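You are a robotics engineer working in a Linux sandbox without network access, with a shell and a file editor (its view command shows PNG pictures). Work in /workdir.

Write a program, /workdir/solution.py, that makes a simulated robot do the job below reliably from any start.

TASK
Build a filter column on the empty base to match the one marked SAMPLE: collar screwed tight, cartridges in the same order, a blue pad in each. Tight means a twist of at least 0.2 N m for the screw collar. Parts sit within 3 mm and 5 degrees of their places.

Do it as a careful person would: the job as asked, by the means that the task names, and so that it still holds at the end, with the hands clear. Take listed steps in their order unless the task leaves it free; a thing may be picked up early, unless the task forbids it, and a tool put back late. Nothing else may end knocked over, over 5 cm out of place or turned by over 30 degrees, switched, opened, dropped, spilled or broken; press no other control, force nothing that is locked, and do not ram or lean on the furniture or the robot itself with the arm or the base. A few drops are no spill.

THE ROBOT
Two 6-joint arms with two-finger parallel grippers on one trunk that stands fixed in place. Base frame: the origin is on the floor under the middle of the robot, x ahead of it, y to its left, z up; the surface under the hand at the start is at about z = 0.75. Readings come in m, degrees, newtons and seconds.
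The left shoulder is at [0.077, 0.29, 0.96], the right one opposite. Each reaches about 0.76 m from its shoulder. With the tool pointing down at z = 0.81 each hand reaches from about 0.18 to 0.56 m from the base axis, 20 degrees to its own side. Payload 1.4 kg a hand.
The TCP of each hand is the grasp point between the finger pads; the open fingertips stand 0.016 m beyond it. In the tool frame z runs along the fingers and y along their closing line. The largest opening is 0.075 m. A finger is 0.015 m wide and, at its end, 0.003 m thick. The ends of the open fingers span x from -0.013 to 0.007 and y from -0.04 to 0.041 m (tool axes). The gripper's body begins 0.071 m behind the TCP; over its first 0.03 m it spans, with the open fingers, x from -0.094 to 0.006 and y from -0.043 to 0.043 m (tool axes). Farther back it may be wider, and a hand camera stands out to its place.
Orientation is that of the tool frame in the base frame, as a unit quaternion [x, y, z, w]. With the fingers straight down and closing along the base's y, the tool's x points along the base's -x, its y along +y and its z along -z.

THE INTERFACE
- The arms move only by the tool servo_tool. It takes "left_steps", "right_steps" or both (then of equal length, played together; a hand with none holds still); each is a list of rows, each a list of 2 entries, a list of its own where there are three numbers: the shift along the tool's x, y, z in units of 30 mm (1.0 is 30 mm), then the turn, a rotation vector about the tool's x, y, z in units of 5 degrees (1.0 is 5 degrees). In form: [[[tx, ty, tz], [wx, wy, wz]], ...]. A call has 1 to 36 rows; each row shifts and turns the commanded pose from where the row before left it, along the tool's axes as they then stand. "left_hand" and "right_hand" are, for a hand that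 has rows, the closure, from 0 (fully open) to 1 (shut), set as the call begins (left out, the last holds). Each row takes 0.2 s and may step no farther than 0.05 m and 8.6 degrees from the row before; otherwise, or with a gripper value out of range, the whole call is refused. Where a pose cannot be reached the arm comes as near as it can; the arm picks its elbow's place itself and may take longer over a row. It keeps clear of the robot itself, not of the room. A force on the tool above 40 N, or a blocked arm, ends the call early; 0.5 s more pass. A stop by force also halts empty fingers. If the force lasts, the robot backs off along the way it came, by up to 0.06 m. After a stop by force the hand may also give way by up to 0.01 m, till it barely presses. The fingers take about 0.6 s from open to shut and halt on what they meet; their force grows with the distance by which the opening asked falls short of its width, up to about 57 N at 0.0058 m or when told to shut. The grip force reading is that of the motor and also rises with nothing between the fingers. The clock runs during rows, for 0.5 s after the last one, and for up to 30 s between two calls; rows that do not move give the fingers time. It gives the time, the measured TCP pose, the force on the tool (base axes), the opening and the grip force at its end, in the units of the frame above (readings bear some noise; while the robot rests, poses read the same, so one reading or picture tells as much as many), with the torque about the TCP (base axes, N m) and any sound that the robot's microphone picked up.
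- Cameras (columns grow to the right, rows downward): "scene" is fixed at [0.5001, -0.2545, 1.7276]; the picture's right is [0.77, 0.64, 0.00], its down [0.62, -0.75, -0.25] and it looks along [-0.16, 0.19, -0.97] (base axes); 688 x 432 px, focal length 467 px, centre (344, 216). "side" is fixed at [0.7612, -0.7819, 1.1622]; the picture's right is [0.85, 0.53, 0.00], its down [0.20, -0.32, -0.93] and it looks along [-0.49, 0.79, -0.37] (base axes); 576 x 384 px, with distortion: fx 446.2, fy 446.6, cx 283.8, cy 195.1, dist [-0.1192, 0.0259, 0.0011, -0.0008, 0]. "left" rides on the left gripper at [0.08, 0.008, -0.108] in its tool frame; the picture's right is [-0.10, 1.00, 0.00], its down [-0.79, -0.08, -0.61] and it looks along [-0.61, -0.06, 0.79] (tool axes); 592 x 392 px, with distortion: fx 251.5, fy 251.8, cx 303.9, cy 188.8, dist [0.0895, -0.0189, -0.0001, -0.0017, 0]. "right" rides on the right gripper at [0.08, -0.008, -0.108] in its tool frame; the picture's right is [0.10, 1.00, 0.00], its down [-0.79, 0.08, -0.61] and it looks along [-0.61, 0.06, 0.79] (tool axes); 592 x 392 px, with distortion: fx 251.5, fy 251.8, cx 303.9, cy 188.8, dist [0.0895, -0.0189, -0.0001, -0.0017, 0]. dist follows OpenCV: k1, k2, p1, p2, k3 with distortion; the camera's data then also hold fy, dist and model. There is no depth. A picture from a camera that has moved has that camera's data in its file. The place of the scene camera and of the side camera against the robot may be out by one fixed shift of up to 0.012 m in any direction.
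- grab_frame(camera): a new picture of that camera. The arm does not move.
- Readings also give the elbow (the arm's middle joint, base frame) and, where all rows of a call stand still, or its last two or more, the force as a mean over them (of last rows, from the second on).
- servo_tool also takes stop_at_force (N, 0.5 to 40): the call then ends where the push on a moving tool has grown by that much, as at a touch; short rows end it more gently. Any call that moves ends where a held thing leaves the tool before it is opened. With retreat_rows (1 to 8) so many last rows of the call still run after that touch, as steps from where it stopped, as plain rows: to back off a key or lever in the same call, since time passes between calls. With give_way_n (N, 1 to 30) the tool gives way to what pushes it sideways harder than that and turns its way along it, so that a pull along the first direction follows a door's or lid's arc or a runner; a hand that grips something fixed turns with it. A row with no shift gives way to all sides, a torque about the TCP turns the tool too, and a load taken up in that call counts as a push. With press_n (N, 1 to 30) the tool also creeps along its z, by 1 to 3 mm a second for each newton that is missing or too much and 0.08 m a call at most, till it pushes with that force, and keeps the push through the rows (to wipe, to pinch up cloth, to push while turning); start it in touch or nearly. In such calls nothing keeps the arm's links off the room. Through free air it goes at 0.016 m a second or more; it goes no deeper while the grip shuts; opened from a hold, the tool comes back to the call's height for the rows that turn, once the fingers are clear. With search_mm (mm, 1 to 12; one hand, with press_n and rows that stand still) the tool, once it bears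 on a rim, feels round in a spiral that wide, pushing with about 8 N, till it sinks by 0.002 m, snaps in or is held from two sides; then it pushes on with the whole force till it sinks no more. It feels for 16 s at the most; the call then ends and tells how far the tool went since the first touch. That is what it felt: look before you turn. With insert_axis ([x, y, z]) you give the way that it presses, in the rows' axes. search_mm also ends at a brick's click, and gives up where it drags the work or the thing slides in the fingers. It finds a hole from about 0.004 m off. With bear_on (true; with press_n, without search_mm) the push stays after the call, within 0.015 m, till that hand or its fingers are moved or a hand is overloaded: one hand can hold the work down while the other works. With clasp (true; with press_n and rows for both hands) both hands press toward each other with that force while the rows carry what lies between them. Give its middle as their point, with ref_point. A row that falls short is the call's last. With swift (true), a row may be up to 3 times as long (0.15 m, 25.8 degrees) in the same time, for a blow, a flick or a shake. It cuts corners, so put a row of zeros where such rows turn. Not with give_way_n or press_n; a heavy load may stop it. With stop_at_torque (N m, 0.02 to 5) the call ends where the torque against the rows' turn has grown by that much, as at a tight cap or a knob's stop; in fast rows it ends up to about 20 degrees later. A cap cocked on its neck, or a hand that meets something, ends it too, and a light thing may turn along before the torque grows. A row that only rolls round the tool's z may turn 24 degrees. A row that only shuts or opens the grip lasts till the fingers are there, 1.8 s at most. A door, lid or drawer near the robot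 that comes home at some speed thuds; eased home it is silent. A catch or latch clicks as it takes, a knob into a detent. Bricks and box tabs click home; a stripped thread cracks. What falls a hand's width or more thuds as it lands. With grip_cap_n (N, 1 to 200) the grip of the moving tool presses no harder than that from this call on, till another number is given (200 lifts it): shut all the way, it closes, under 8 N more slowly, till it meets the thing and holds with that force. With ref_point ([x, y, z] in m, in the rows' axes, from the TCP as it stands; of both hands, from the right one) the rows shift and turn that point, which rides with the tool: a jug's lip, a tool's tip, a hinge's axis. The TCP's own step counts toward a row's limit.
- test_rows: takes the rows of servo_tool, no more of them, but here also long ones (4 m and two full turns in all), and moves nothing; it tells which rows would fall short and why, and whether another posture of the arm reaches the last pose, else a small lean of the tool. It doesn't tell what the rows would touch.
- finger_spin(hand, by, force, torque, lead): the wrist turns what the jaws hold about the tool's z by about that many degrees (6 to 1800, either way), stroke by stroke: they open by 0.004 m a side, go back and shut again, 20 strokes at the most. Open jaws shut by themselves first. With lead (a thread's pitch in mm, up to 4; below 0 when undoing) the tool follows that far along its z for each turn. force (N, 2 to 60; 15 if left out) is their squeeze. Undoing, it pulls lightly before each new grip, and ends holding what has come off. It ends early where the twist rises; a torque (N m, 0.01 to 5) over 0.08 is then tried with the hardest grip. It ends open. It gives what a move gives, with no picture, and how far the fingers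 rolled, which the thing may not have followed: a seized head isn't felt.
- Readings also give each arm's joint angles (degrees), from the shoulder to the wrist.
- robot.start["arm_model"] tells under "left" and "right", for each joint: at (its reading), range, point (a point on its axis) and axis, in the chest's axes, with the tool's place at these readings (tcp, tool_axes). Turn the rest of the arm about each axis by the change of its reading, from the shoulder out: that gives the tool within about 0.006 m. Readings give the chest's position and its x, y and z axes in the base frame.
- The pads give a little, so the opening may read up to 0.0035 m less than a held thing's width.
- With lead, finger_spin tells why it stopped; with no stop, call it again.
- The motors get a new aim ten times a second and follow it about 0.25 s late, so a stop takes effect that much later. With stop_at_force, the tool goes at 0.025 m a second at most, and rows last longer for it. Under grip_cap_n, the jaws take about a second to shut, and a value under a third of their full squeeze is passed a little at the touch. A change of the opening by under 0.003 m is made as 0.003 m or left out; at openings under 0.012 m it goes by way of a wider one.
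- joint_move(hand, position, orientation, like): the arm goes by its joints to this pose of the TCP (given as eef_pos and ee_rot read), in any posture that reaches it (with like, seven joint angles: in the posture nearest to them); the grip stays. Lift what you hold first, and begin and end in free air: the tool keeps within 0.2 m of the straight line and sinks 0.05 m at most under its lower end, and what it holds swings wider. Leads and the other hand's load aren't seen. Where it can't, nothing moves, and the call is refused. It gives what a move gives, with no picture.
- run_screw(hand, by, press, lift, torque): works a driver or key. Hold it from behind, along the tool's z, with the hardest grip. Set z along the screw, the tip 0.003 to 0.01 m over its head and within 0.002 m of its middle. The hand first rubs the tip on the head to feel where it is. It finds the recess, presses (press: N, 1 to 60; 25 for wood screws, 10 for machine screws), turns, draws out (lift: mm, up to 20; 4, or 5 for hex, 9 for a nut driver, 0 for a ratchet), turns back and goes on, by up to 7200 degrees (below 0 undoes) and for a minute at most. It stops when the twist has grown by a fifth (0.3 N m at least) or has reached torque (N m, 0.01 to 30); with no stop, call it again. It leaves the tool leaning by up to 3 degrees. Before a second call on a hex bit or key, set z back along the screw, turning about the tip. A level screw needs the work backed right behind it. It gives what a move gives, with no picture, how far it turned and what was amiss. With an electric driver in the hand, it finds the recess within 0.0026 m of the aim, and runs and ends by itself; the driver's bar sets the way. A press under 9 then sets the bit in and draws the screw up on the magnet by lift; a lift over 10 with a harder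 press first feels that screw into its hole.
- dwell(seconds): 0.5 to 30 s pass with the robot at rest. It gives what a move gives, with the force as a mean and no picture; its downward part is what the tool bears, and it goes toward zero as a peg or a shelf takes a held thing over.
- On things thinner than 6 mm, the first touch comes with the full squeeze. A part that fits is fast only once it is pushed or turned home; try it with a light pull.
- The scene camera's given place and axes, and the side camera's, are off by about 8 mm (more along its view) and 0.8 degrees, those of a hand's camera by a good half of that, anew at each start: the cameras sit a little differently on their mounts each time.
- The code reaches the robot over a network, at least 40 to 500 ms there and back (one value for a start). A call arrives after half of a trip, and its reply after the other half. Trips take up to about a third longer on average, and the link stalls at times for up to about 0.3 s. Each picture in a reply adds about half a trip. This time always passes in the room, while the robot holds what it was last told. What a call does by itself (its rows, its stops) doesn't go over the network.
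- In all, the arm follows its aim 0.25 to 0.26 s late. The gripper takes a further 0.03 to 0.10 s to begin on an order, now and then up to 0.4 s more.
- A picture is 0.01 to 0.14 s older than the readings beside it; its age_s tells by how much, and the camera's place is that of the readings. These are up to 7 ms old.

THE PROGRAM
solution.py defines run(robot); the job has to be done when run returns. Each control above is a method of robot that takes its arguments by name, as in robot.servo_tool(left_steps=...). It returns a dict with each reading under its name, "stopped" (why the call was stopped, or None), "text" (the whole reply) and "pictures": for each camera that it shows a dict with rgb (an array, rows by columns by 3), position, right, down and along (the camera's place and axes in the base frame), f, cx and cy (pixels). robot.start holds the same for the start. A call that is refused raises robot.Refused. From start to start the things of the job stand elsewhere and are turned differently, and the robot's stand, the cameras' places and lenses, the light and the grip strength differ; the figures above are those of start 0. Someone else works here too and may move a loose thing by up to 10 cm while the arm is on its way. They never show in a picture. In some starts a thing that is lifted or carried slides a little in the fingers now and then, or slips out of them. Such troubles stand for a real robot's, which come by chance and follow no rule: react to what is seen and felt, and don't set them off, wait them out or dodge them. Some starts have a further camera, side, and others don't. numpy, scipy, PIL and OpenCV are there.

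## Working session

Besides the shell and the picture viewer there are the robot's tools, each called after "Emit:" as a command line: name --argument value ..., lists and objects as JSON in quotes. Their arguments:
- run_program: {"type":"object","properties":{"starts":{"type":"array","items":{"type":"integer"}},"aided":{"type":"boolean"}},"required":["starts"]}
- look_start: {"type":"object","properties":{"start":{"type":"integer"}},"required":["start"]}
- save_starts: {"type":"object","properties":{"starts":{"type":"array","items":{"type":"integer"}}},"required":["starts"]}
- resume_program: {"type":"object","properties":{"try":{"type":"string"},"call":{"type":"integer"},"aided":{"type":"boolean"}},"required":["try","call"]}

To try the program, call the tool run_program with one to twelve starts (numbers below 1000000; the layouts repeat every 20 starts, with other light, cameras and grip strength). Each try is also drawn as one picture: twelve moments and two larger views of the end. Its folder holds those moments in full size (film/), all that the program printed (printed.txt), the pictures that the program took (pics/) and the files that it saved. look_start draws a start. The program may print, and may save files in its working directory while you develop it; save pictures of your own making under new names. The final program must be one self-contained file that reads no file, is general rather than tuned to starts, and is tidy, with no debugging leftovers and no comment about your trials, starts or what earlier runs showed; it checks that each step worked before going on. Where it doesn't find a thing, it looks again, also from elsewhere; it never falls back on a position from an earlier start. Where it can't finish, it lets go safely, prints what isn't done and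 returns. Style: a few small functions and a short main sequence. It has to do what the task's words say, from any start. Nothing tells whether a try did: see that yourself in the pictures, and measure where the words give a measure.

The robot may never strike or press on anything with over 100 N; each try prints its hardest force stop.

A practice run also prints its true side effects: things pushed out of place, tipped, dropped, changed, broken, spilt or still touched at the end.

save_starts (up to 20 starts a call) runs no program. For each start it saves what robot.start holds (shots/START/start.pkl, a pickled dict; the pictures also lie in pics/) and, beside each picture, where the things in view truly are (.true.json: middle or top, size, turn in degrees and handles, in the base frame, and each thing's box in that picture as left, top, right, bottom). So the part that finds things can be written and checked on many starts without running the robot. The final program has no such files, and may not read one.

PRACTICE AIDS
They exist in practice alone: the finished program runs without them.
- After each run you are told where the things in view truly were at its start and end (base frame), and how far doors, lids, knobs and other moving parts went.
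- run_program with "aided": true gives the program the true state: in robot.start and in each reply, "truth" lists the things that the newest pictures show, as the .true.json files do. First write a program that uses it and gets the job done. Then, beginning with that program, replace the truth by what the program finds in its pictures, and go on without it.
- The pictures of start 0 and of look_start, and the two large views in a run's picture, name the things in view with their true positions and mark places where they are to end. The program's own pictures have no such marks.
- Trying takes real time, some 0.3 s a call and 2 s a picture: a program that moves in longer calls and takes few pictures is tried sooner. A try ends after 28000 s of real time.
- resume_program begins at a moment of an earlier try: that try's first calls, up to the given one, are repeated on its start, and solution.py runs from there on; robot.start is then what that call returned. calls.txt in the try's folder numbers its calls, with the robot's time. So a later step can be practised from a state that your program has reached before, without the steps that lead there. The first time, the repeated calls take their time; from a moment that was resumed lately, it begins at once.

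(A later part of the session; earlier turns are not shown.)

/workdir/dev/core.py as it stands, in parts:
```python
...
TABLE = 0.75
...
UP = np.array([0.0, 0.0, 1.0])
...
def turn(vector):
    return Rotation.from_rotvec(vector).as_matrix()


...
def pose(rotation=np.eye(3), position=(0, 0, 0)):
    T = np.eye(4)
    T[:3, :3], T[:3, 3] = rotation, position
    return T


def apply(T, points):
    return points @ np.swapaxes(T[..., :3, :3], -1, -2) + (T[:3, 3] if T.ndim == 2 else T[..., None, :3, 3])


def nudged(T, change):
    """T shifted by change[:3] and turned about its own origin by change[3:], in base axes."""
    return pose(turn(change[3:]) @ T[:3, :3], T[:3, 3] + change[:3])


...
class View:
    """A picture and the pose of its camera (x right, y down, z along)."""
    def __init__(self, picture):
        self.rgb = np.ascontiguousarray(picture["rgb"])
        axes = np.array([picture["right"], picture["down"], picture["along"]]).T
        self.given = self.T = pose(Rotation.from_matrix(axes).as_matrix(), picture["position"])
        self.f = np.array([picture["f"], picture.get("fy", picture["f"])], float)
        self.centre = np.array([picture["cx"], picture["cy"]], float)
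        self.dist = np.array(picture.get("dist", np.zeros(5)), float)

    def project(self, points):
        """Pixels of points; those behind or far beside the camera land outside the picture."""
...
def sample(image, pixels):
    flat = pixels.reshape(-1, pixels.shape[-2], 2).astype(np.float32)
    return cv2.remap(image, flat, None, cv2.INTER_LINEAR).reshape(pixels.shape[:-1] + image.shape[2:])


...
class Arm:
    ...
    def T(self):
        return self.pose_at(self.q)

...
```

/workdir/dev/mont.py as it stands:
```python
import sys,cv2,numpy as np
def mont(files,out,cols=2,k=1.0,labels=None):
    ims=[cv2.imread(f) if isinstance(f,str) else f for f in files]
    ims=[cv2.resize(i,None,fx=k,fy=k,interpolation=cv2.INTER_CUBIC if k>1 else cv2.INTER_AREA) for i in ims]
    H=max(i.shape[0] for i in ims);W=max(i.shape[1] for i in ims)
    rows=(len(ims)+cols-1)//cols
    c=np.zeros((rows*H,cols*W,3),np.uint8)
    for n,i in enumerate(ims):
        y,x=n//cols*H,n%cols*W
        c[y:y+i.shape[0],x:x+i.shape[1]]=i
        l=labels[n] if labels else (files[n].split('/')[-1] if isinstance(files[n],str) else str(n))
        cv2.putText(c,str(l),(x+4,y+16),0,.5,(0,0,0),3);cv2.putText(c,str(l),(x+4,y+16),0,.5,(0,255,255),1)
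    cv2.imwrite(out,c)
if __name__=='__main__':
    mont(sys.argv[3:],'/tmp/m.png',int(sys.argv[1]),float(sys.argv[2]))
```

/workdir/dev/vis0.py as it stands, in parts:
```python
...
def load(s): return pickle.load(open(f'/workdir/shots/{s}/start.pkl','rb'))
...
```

View /tmp/m.png

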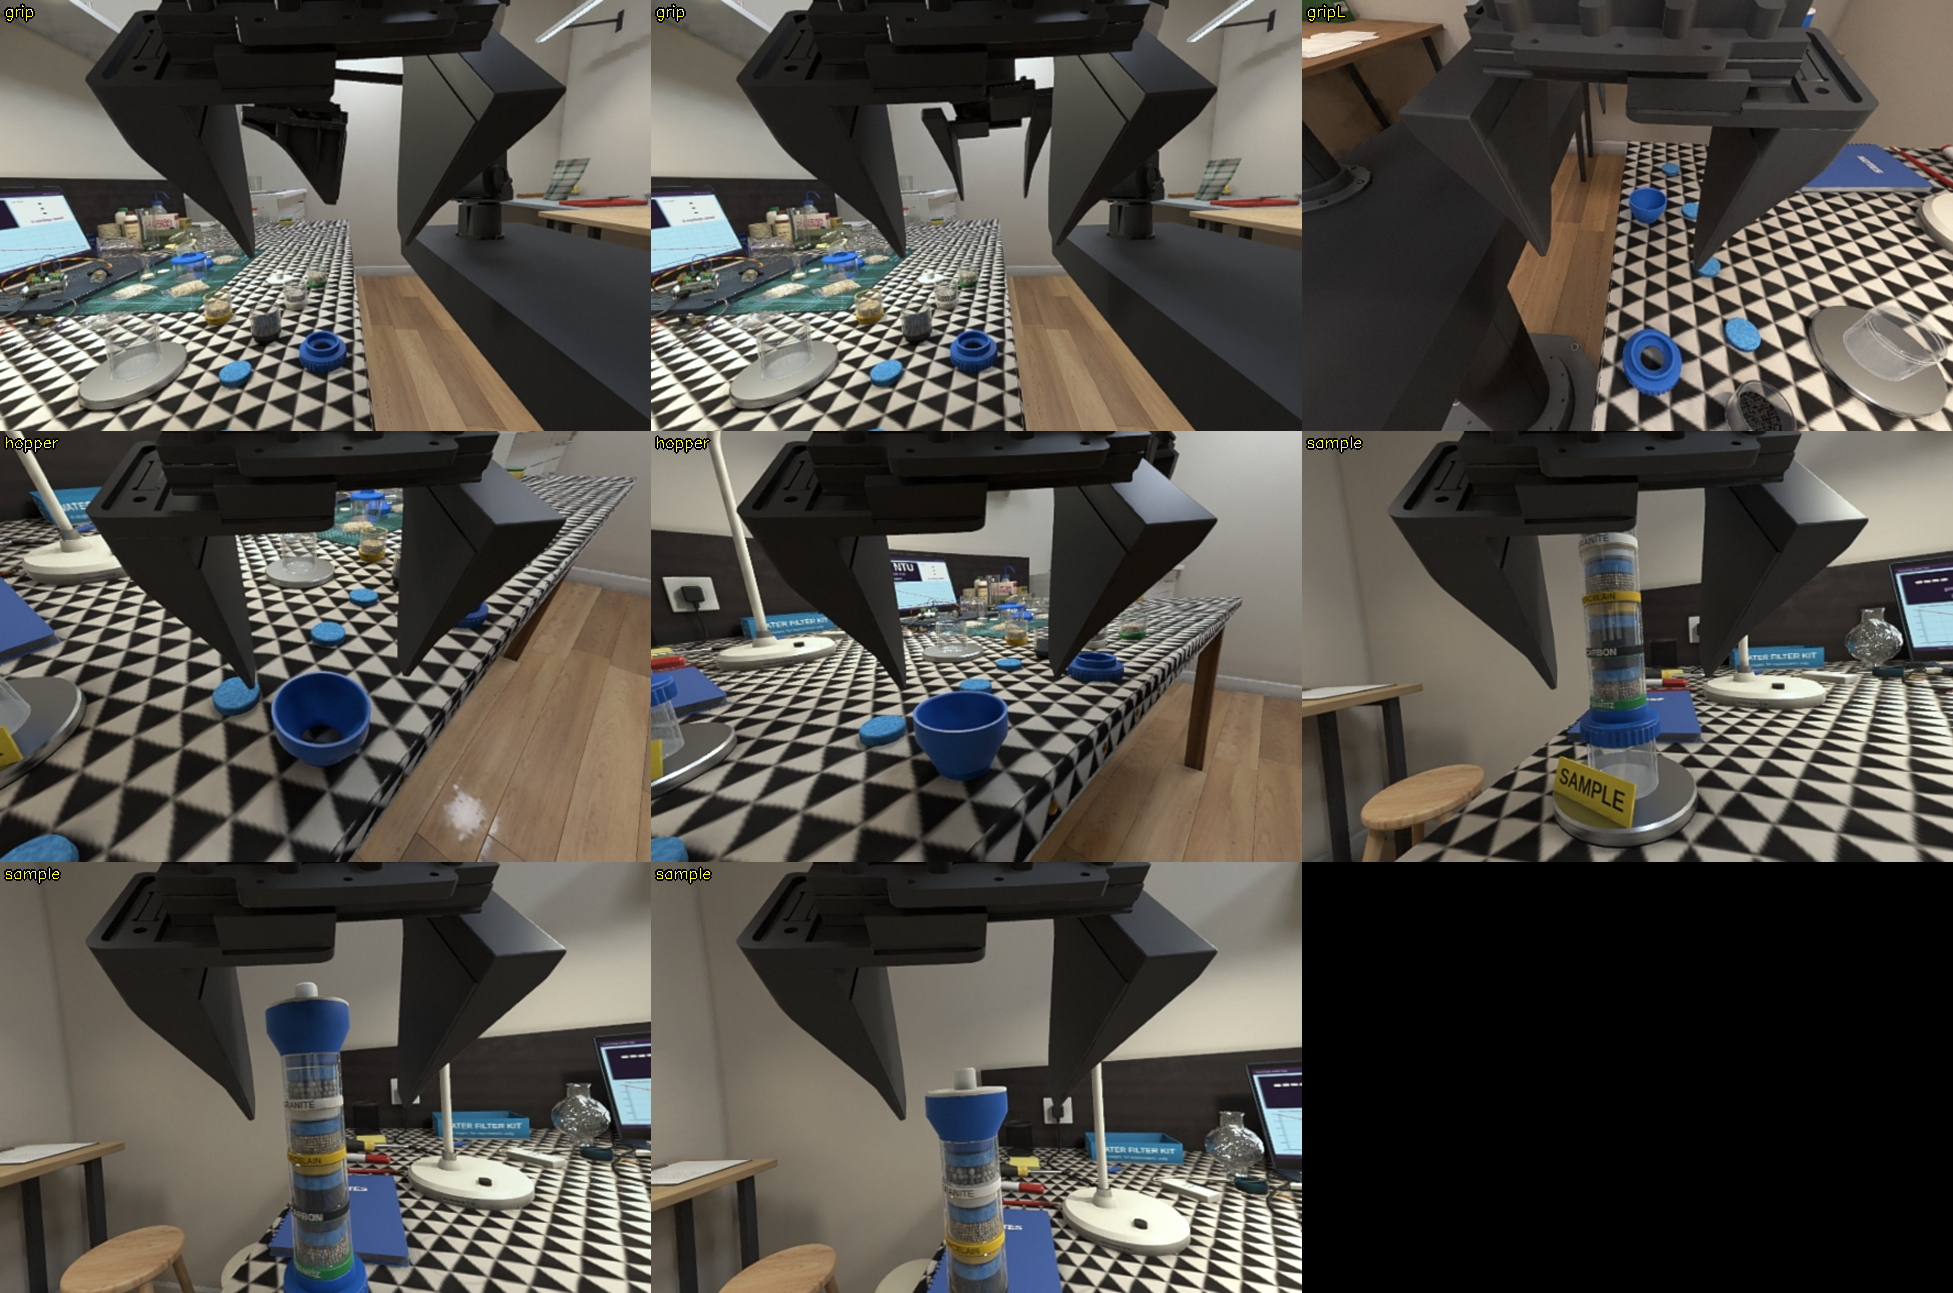

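```bash
cd /workdir/dev; cat > meas.py <<'E'
from core import *
import pickle
from mont import mont
np.set_printoptions(precision=3, suppress=True, linewidth=200)
def mkview(d):
    v=View.__new__(View); v.__dict__=d; return v
def plane(v,O,U,W,ur,wr,k=6,gridstep=10,gamma=.8,fn=None):
    u=np.arange(ur[0],ur[1],1/k); w=np.arange(wr[1],wr[0],-1/k); uu,ww=np.meshgrid(u,w)
    X=O+uu[...,None]*U/1000+ww[...,None]*W/1000 if fn is None else fn(uu/1000,ww/1000)
    im=cv2.remap(v.rgb,v.project(X).astype(np.float32),None,cv2.INTER_CUBIC)[:,:,::-1]
    im=(255*(im/255.)**gamma).astype(np.uint8).copy()
    for a in range(int(np.ceil(ur[0]/gridstep))*gridstep,int(ur[1]),gridstep):
        cv2.putText(im,str(a),(int((a-ur[0])*k)-8,im.shape[0]-3),0,.35,(0,255,255))
        for b in range(int(np.ceil(wr[0]/gridstep))*gridstep,int(wr[1]),gridstep):
            cv2.circle(im,(int((a-ur[0])*k),int((wr[1]-b)*k)),1,(0,0,255),-1)
    for b in range(int(np.ceil(wr[0]/gridstep))*gridstep,int(wr[1]),gridstep): cv2.putText(im,str(b),(0,int((wr[1]-b)*k)+4),0,.35,(0,255,255))
    return im
def side(v,xy,ur,wr,k=6,r=None,**kw):
    O=np.r_[xy[:2],TABLE]; d=O-v.T[:3,3]; d[2]=0; d/=np.linalg.norm(d); U=np.cross(d,UP)
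    fn=None if r is None else (lambda u,w:O+u[...,None]*U+w[...,None]*UP-np.sqrt(np.maximum(r*r-u*u,0))[...,None]*d)
    return plane(v,O,U,UP,ur,wr,k,fn=fn,**kw)
def top(v,xy,z,R=35,k=6,**kw):
    return plane(v,np.r_[xy[:2],TABLE+z/1000],np.array([0,-1.,0]),np.array([1.,0,0]),(-R,R),(-R,R),k,**kw)
E
python3 - <<'E'
from meas import *
keep=pickle.load(open('../runs/005_start0/keep.pkl','rb'))[0]; V=[mkview(k[2]) for k in keep[13:]]
print([v.located for v in V],[v.T[:3,3] for v in V[5:]])
S=(.482,.254)
a=np.hstack([side(V[5],S,(-60,60),(-5,135),5),side(V[5],S,(-35,35),(-5,135),5,r=.021),side(V[6],S,(-40,40),(125,265),5),side(V[6],S,(-30,30),(125,265),5,r=.021),side(V[7],S,(-35,35),(125,265),5)])
Ta=keep[13][7]['right'];Tb=keep[14][7]['right']
b=np.hstack([plane(V[0],(Ta@[0,.04,0,1])[:3],-Ta[:3,0],-Ta[:3,2],(-60,110),(-25,135),3),plane(V[1],Tb[:3,3],Tb[:3,1],-Tb[:3,2],(-90,90),(-25,135),3),side(V[4],(.316,.109),(-40,40),(-15,65),6)])
W=max(a.shape[1],b.shape[1]); cv2.imwrite('/tmp/m.png',np.vstack([np.pad(x,((0,0),(0,W-x.shape[1]),(0,0))) for x in (a,b)]))
E
```

```text
[True, True, True, True, True, True, True, True] [array([0.288, 0.202, 0.868]), array([0.294, 0.201, 0.951]), array([0.293, 0.202, 1.007])]
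```

View /tmp/m.png

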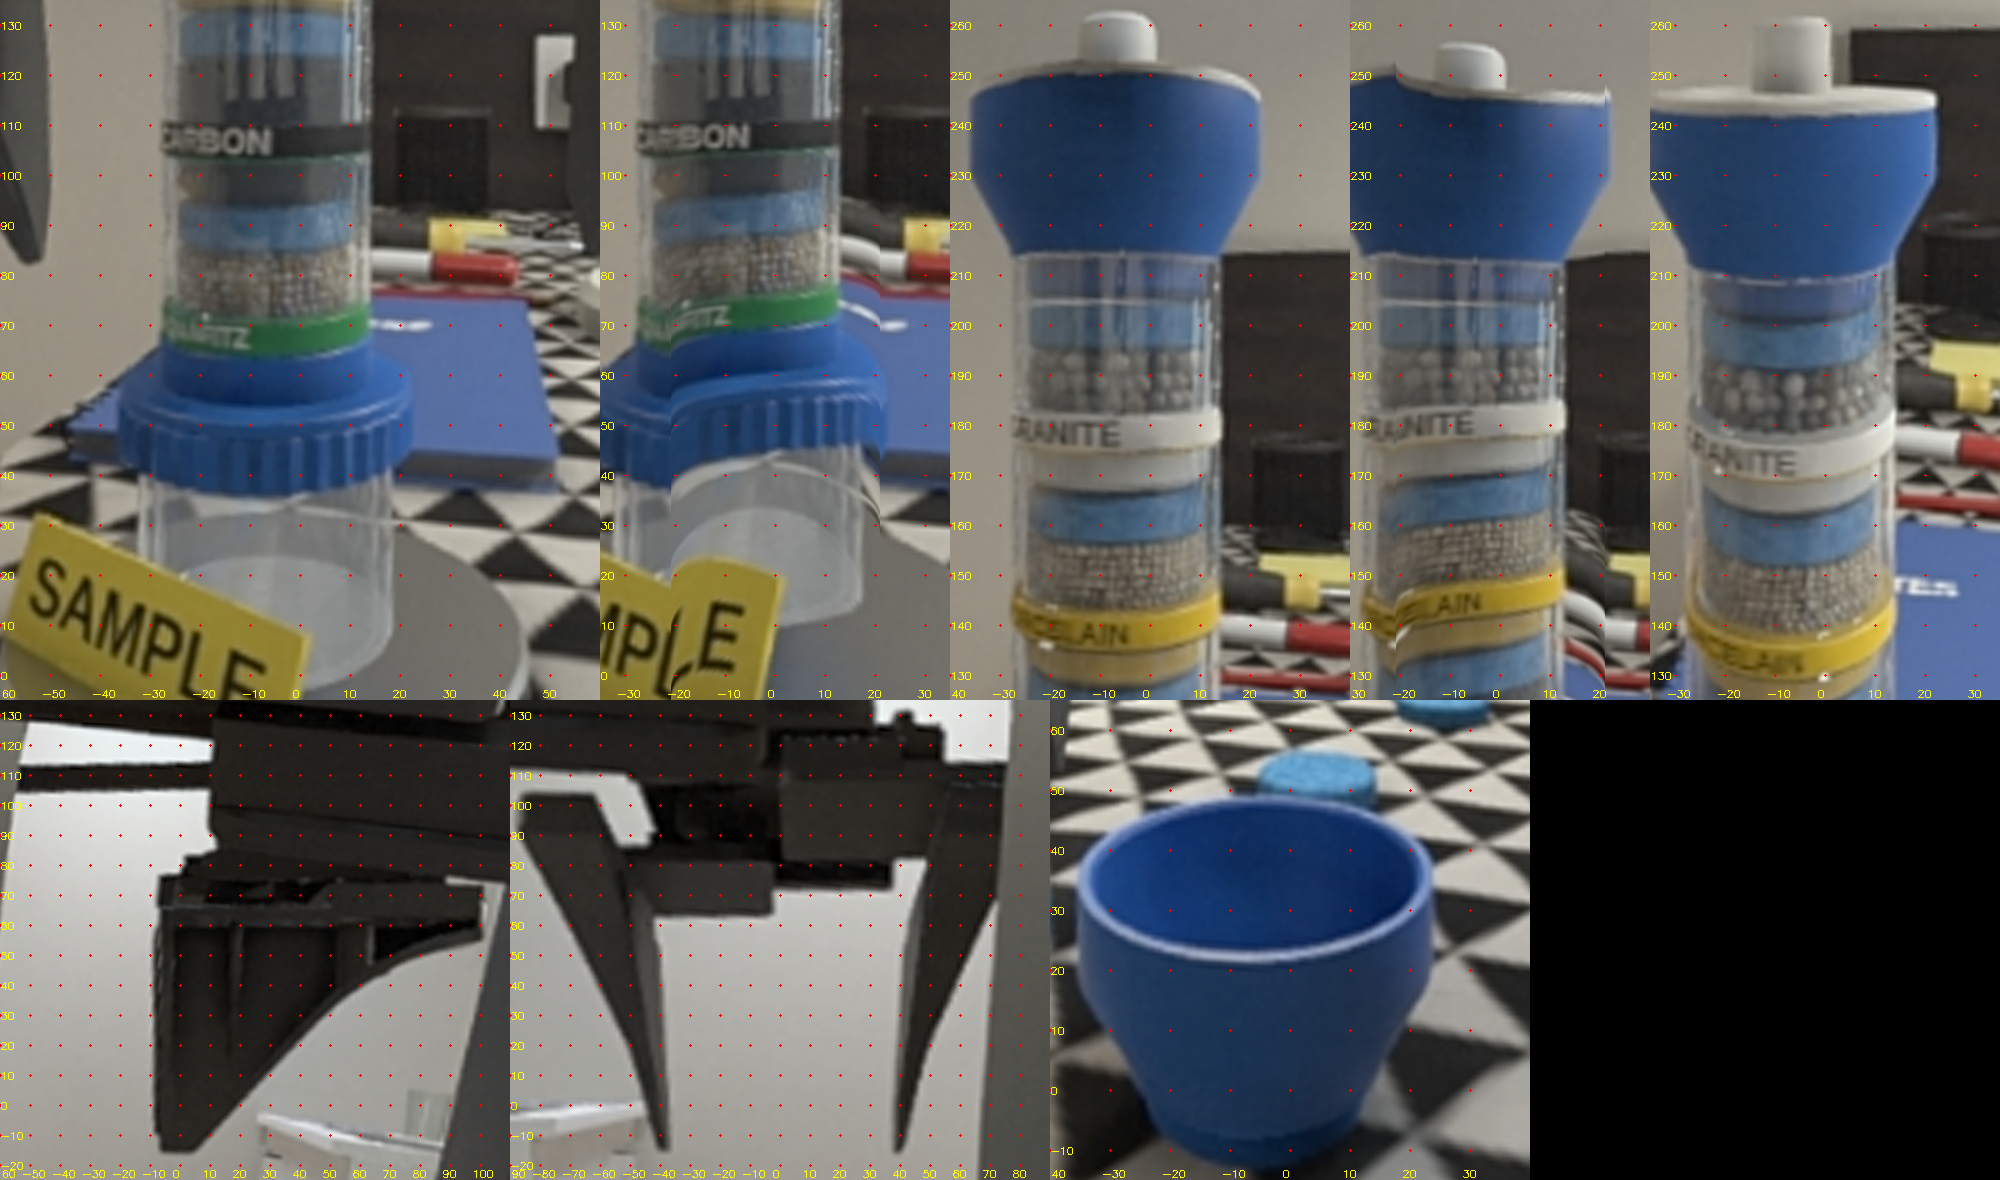

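```bash
cd /workdir/dev; cat > fit.py <<'E'
from core import *

# ---------------------------------------------------------------- outlines of the round parts

# Rings are (radius, height, side that shows: 1 near, -1 far, 0 both); walls are (radius, height, radius, height); mm.
OUTLINES = {
    "base": ([(52, 8, 0), (52, 1, 1), (25, 9, 0)], []),
    "collar": ([(21, 22, 0), (19, 22, 0), (29, 13, -1), (29, 0, 1), (12, 14, 0), (21, 15, 1)], [(29, 0, 29, 13)]),
    "cartridge": ([(21, 44, 0), (19.2, 44, 0), (21, 14, 1), (21, 8, 1), (18.5, 0, 1), (18, 27, 0)], [(21, 9, 21, 43)]),
    "pad": ([(17.5, 8, 0), (17.5, 0, 1)], [(17.5, 1, 17.5, 7)]),
    "hopper": ([(29, 38, 0), (27, 38, 0), (18.5, 0, 1)], [(29, 27, 29, 37), (21, 9, 28.5, 25)]),
    "cover": ([(29, 10, -1), (29, 6, 1), (7.5, 24, 0), (7.5, 10, 1)], [(7.5, 11, 7.5, 23)]),
}


def outline(kind, eye):
    """Points on the outline of a part as seen from eye, and the outline's direction there, in the part's frame."""
    rings, walls = OUTLINES[kind]
    points, along = [], []
    for radius, height, side in rings:
        angle = np.linspace(0, 2 * np.pi, int(3 * radius), endpoint=False)
        out = np.c_[np.cos(angle), np.sin(angle), 0 * angle]
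        out = out[side * (out @ eye - radius / 1000) >= 0]
        points.append((out * radius + height * UP) / 1000)
        along.append(np.cross(UP, out))
    for r0, z0, r1, z1 in walls:
        spread = np.arccos(np.clip((r0 + (1000 * eye[2] - z0) * (r1 - r0) / (z1 - z0)) / (1000 * np.hypot(*eye[:2])), -1, 1))
        for angle in np.arctan2(eye[1], eye[0]) + np.array([-spread, spread]):
            out = np.array([np.cos(angle), np.sin(angle), 0])
            ends = (out * r0 + z0 * UP) / 1000, (out * r1 + z1 * UP) / 1000
            points.append(np.linspace(*ends, int((z1 - z0) / 2) + 1))
            along.append(np.tile(ends[1] - ends[0], (len(points[-1]), 1)))
    along = np.vstack(along)
    return np.vstack(points), along / np.linalg.norm(along, axis=1, keepdims=True)


def edge_field(rgb, blur):
    """How clearly an edge runs through each pixel, as a vector at twice the angle of its normal."""
    image = cv2.GaussianBlur(np.log(rgb.astype(np.float32) + 20), (0, 0), blur)
    grey = image.mean(2, keepdims=True)
    field = 0
    for channels, floor in ((grey, 0.02), (image - grey, 0.015)):
        gx, gy = (cv2.Scharr(channels, -1, *d, scale=1 / 32).reshape(channels.shape) for d in ((1, 0), (0, 1)))
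        xx, yy, xy = (gx * gx).sum(2), (gy * gy).sum(2), (gx * gy).sum(2)
        field = field + np.dstack([xx - yy, 2 * xy]) / (cv2.GaussianBlur(xx + yy, (0, 0), 2.5 * blur) + (floor / blur) ** 2)[..., None]
    return field


def outline_scores(view, kind, T, changes, blur):
    """How well the picture's edges follow the part's outline, for each small change of its pose T."""
    if blur not in view.edges:
        view.edges[blur] = edge_field(view.rgb, blur)
    points, along = outline(kind, apply(np.linalg.inv(T), view.T[:3, 3]))
    points, along = points @ T[:3, :3].T, along @ T[:3, :3].T
    way = view.project(T[:3, 3] + points + 0.001 * along) - view.project(T[:3, 3] + points)
    double = 2 * np.arctan2(way[:, 1], way[:, 0])
    moved = T[:3, 3] + changes[:, None, :3] + points @ np.swapaxes(turn(changes[:, 3:]), 1, 2)
    field = sample(view.edges[blur], view.project(moved))
    return -(field[..., 0] * np.cos(double) + field[..., 1] * np.sin(double)).mean(1)


def fit_outline(views, kind, T, spread, pull=0.0):
    """The pose near T whose outline fits the views best, and its score. The rows of spread span the freedom."""
    random, spread = np.random.default_rng(0), np.asarray(spread)
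    best, shape = np.zeros(len(spread)), np.eye(len(spread))
    for count, blur in [(1500, 1.6), (400, 1.6)] + [(250, 0.8)] * 6:
        tries = np.vstack([best, best + random.normal(size=(count, len(best))) @ shape.T])
        score = np.mean([outline_scores(view, kind, nudged(T, best @ spread), (tries - best) @ spread, blur) for view in views], 0)
        order = np.argsort(pull * (tries ** 2).sum(1) - score)[:12]
        best, value = tries[order[0]], score[order[0]]
        near = tries[order] - best
        shape = np.linalg.cholesky(near.T @ near / 12 + 0.04 * shape @ shape.T)
    return nudged(T, best @ spread), value
E
cat > t_fit.py <<'E'
from meas import *
from fit import *
import fit,time
def draw(v,kind,T,k=3,S=75,col=(0,0,255)):
    pts=apply(T,outline(kind,apply(np.linalg.inv(T),v.T[:3,3]))[0]); uv=v.project(pts); c=((uv.min(0)+uv.max(0))/2).astype(int)
    S0=max(int(np.ptp(uv,axis=0).max()*.62),20); k=2*S*k/(2*S0)
    M=np.array([[-k,0,k*(c[0]+S0)],[0,-k,k*(c[1]+S0)]],float); im=cv2.warpAffine(v.rgb[:,:,::-1],M,(int(2*S0*k),)*2,flags=cv2.INTER_CUBIC)
    for u in uv@M[:,:2].T+M[:,2]: cv2.circle(im,(int(u[0]*16),int(u[1]*16)),14,col,-1,cv2.LINE_AA,4)
    return im
XY=lambda s:np.eye(6)[:2]*s
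if __name__=='__main__':
    V,cal=pickle.load(open('/tmp/v4.pkl','rb')); V=[v for t,v in V if t!='press']
    keep=pickle.load(open('../runs/005_start0/keep.pkl','rb'))[0]; V5=[mkview(k[2]) for k in keep]
    for v in V+V5: v.edges={}
    ims=[];lab=[]
    for kind,xy,vs in (('collar',(.322,-.116),[V[12]]),('base',(.541,-.086),V[14:16]),('cartridge',(.5,-.211),V[16:18]),('cartridge',(.351,-.353),[V[19]]),('cartridge',(.38,-.257),[V[11]]),('cartridge',(.406,-.158),[V[11]]),('cover',(.437,-.379),[V[18]]),('pad',(.42,-.079),[V[13]]),('hopper',(.316,.109),V5[16:18])):
        for v in vs:
            t=time.time(); T,s=fit_outline([v],kind,pose(position=[*xy,TABLE]),XY(.01)); print(kind,(T[:2,3]-xy)*1000,'%.2f'%s,'%.2fs'%(time.time()-t))
            ims.append(draw(v,kind,T)); lab.append(kind)
    mont(ims,'/tmp/m.png',4,1,lab)
E
sed -i 's/        self.dist = np.array(picture.get("dist", np.zeros(5)), float)/&\n        self.edges = {}/' core.py; python3 t_fit.py
```

```text
collar [6.273 3.26 ] 1.97 0.12s
base [7.379 7.75 ] 1.09 0.08s
base [8.339 8.824] 0.73 0.09s
cartridge [8.619 7.459] 1.52 0.09s
cartridge [8.292 7.466] 1.18 0.08s
cartridge [10.933  3.914] 1.53 0.08s
cartridge [9.489 4.46 ] 0.96 0.09s
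cartridge [7.947 5.4  ] 0.77 0.05s
cover [12.068  5.873] 1.25 0.06s
pad [6.546 5.391] 2.22 0.05s
hopper [3.501 4.492] 2.31 0.07s
hopper [3.323 4.659] 2.07 0.07s
```

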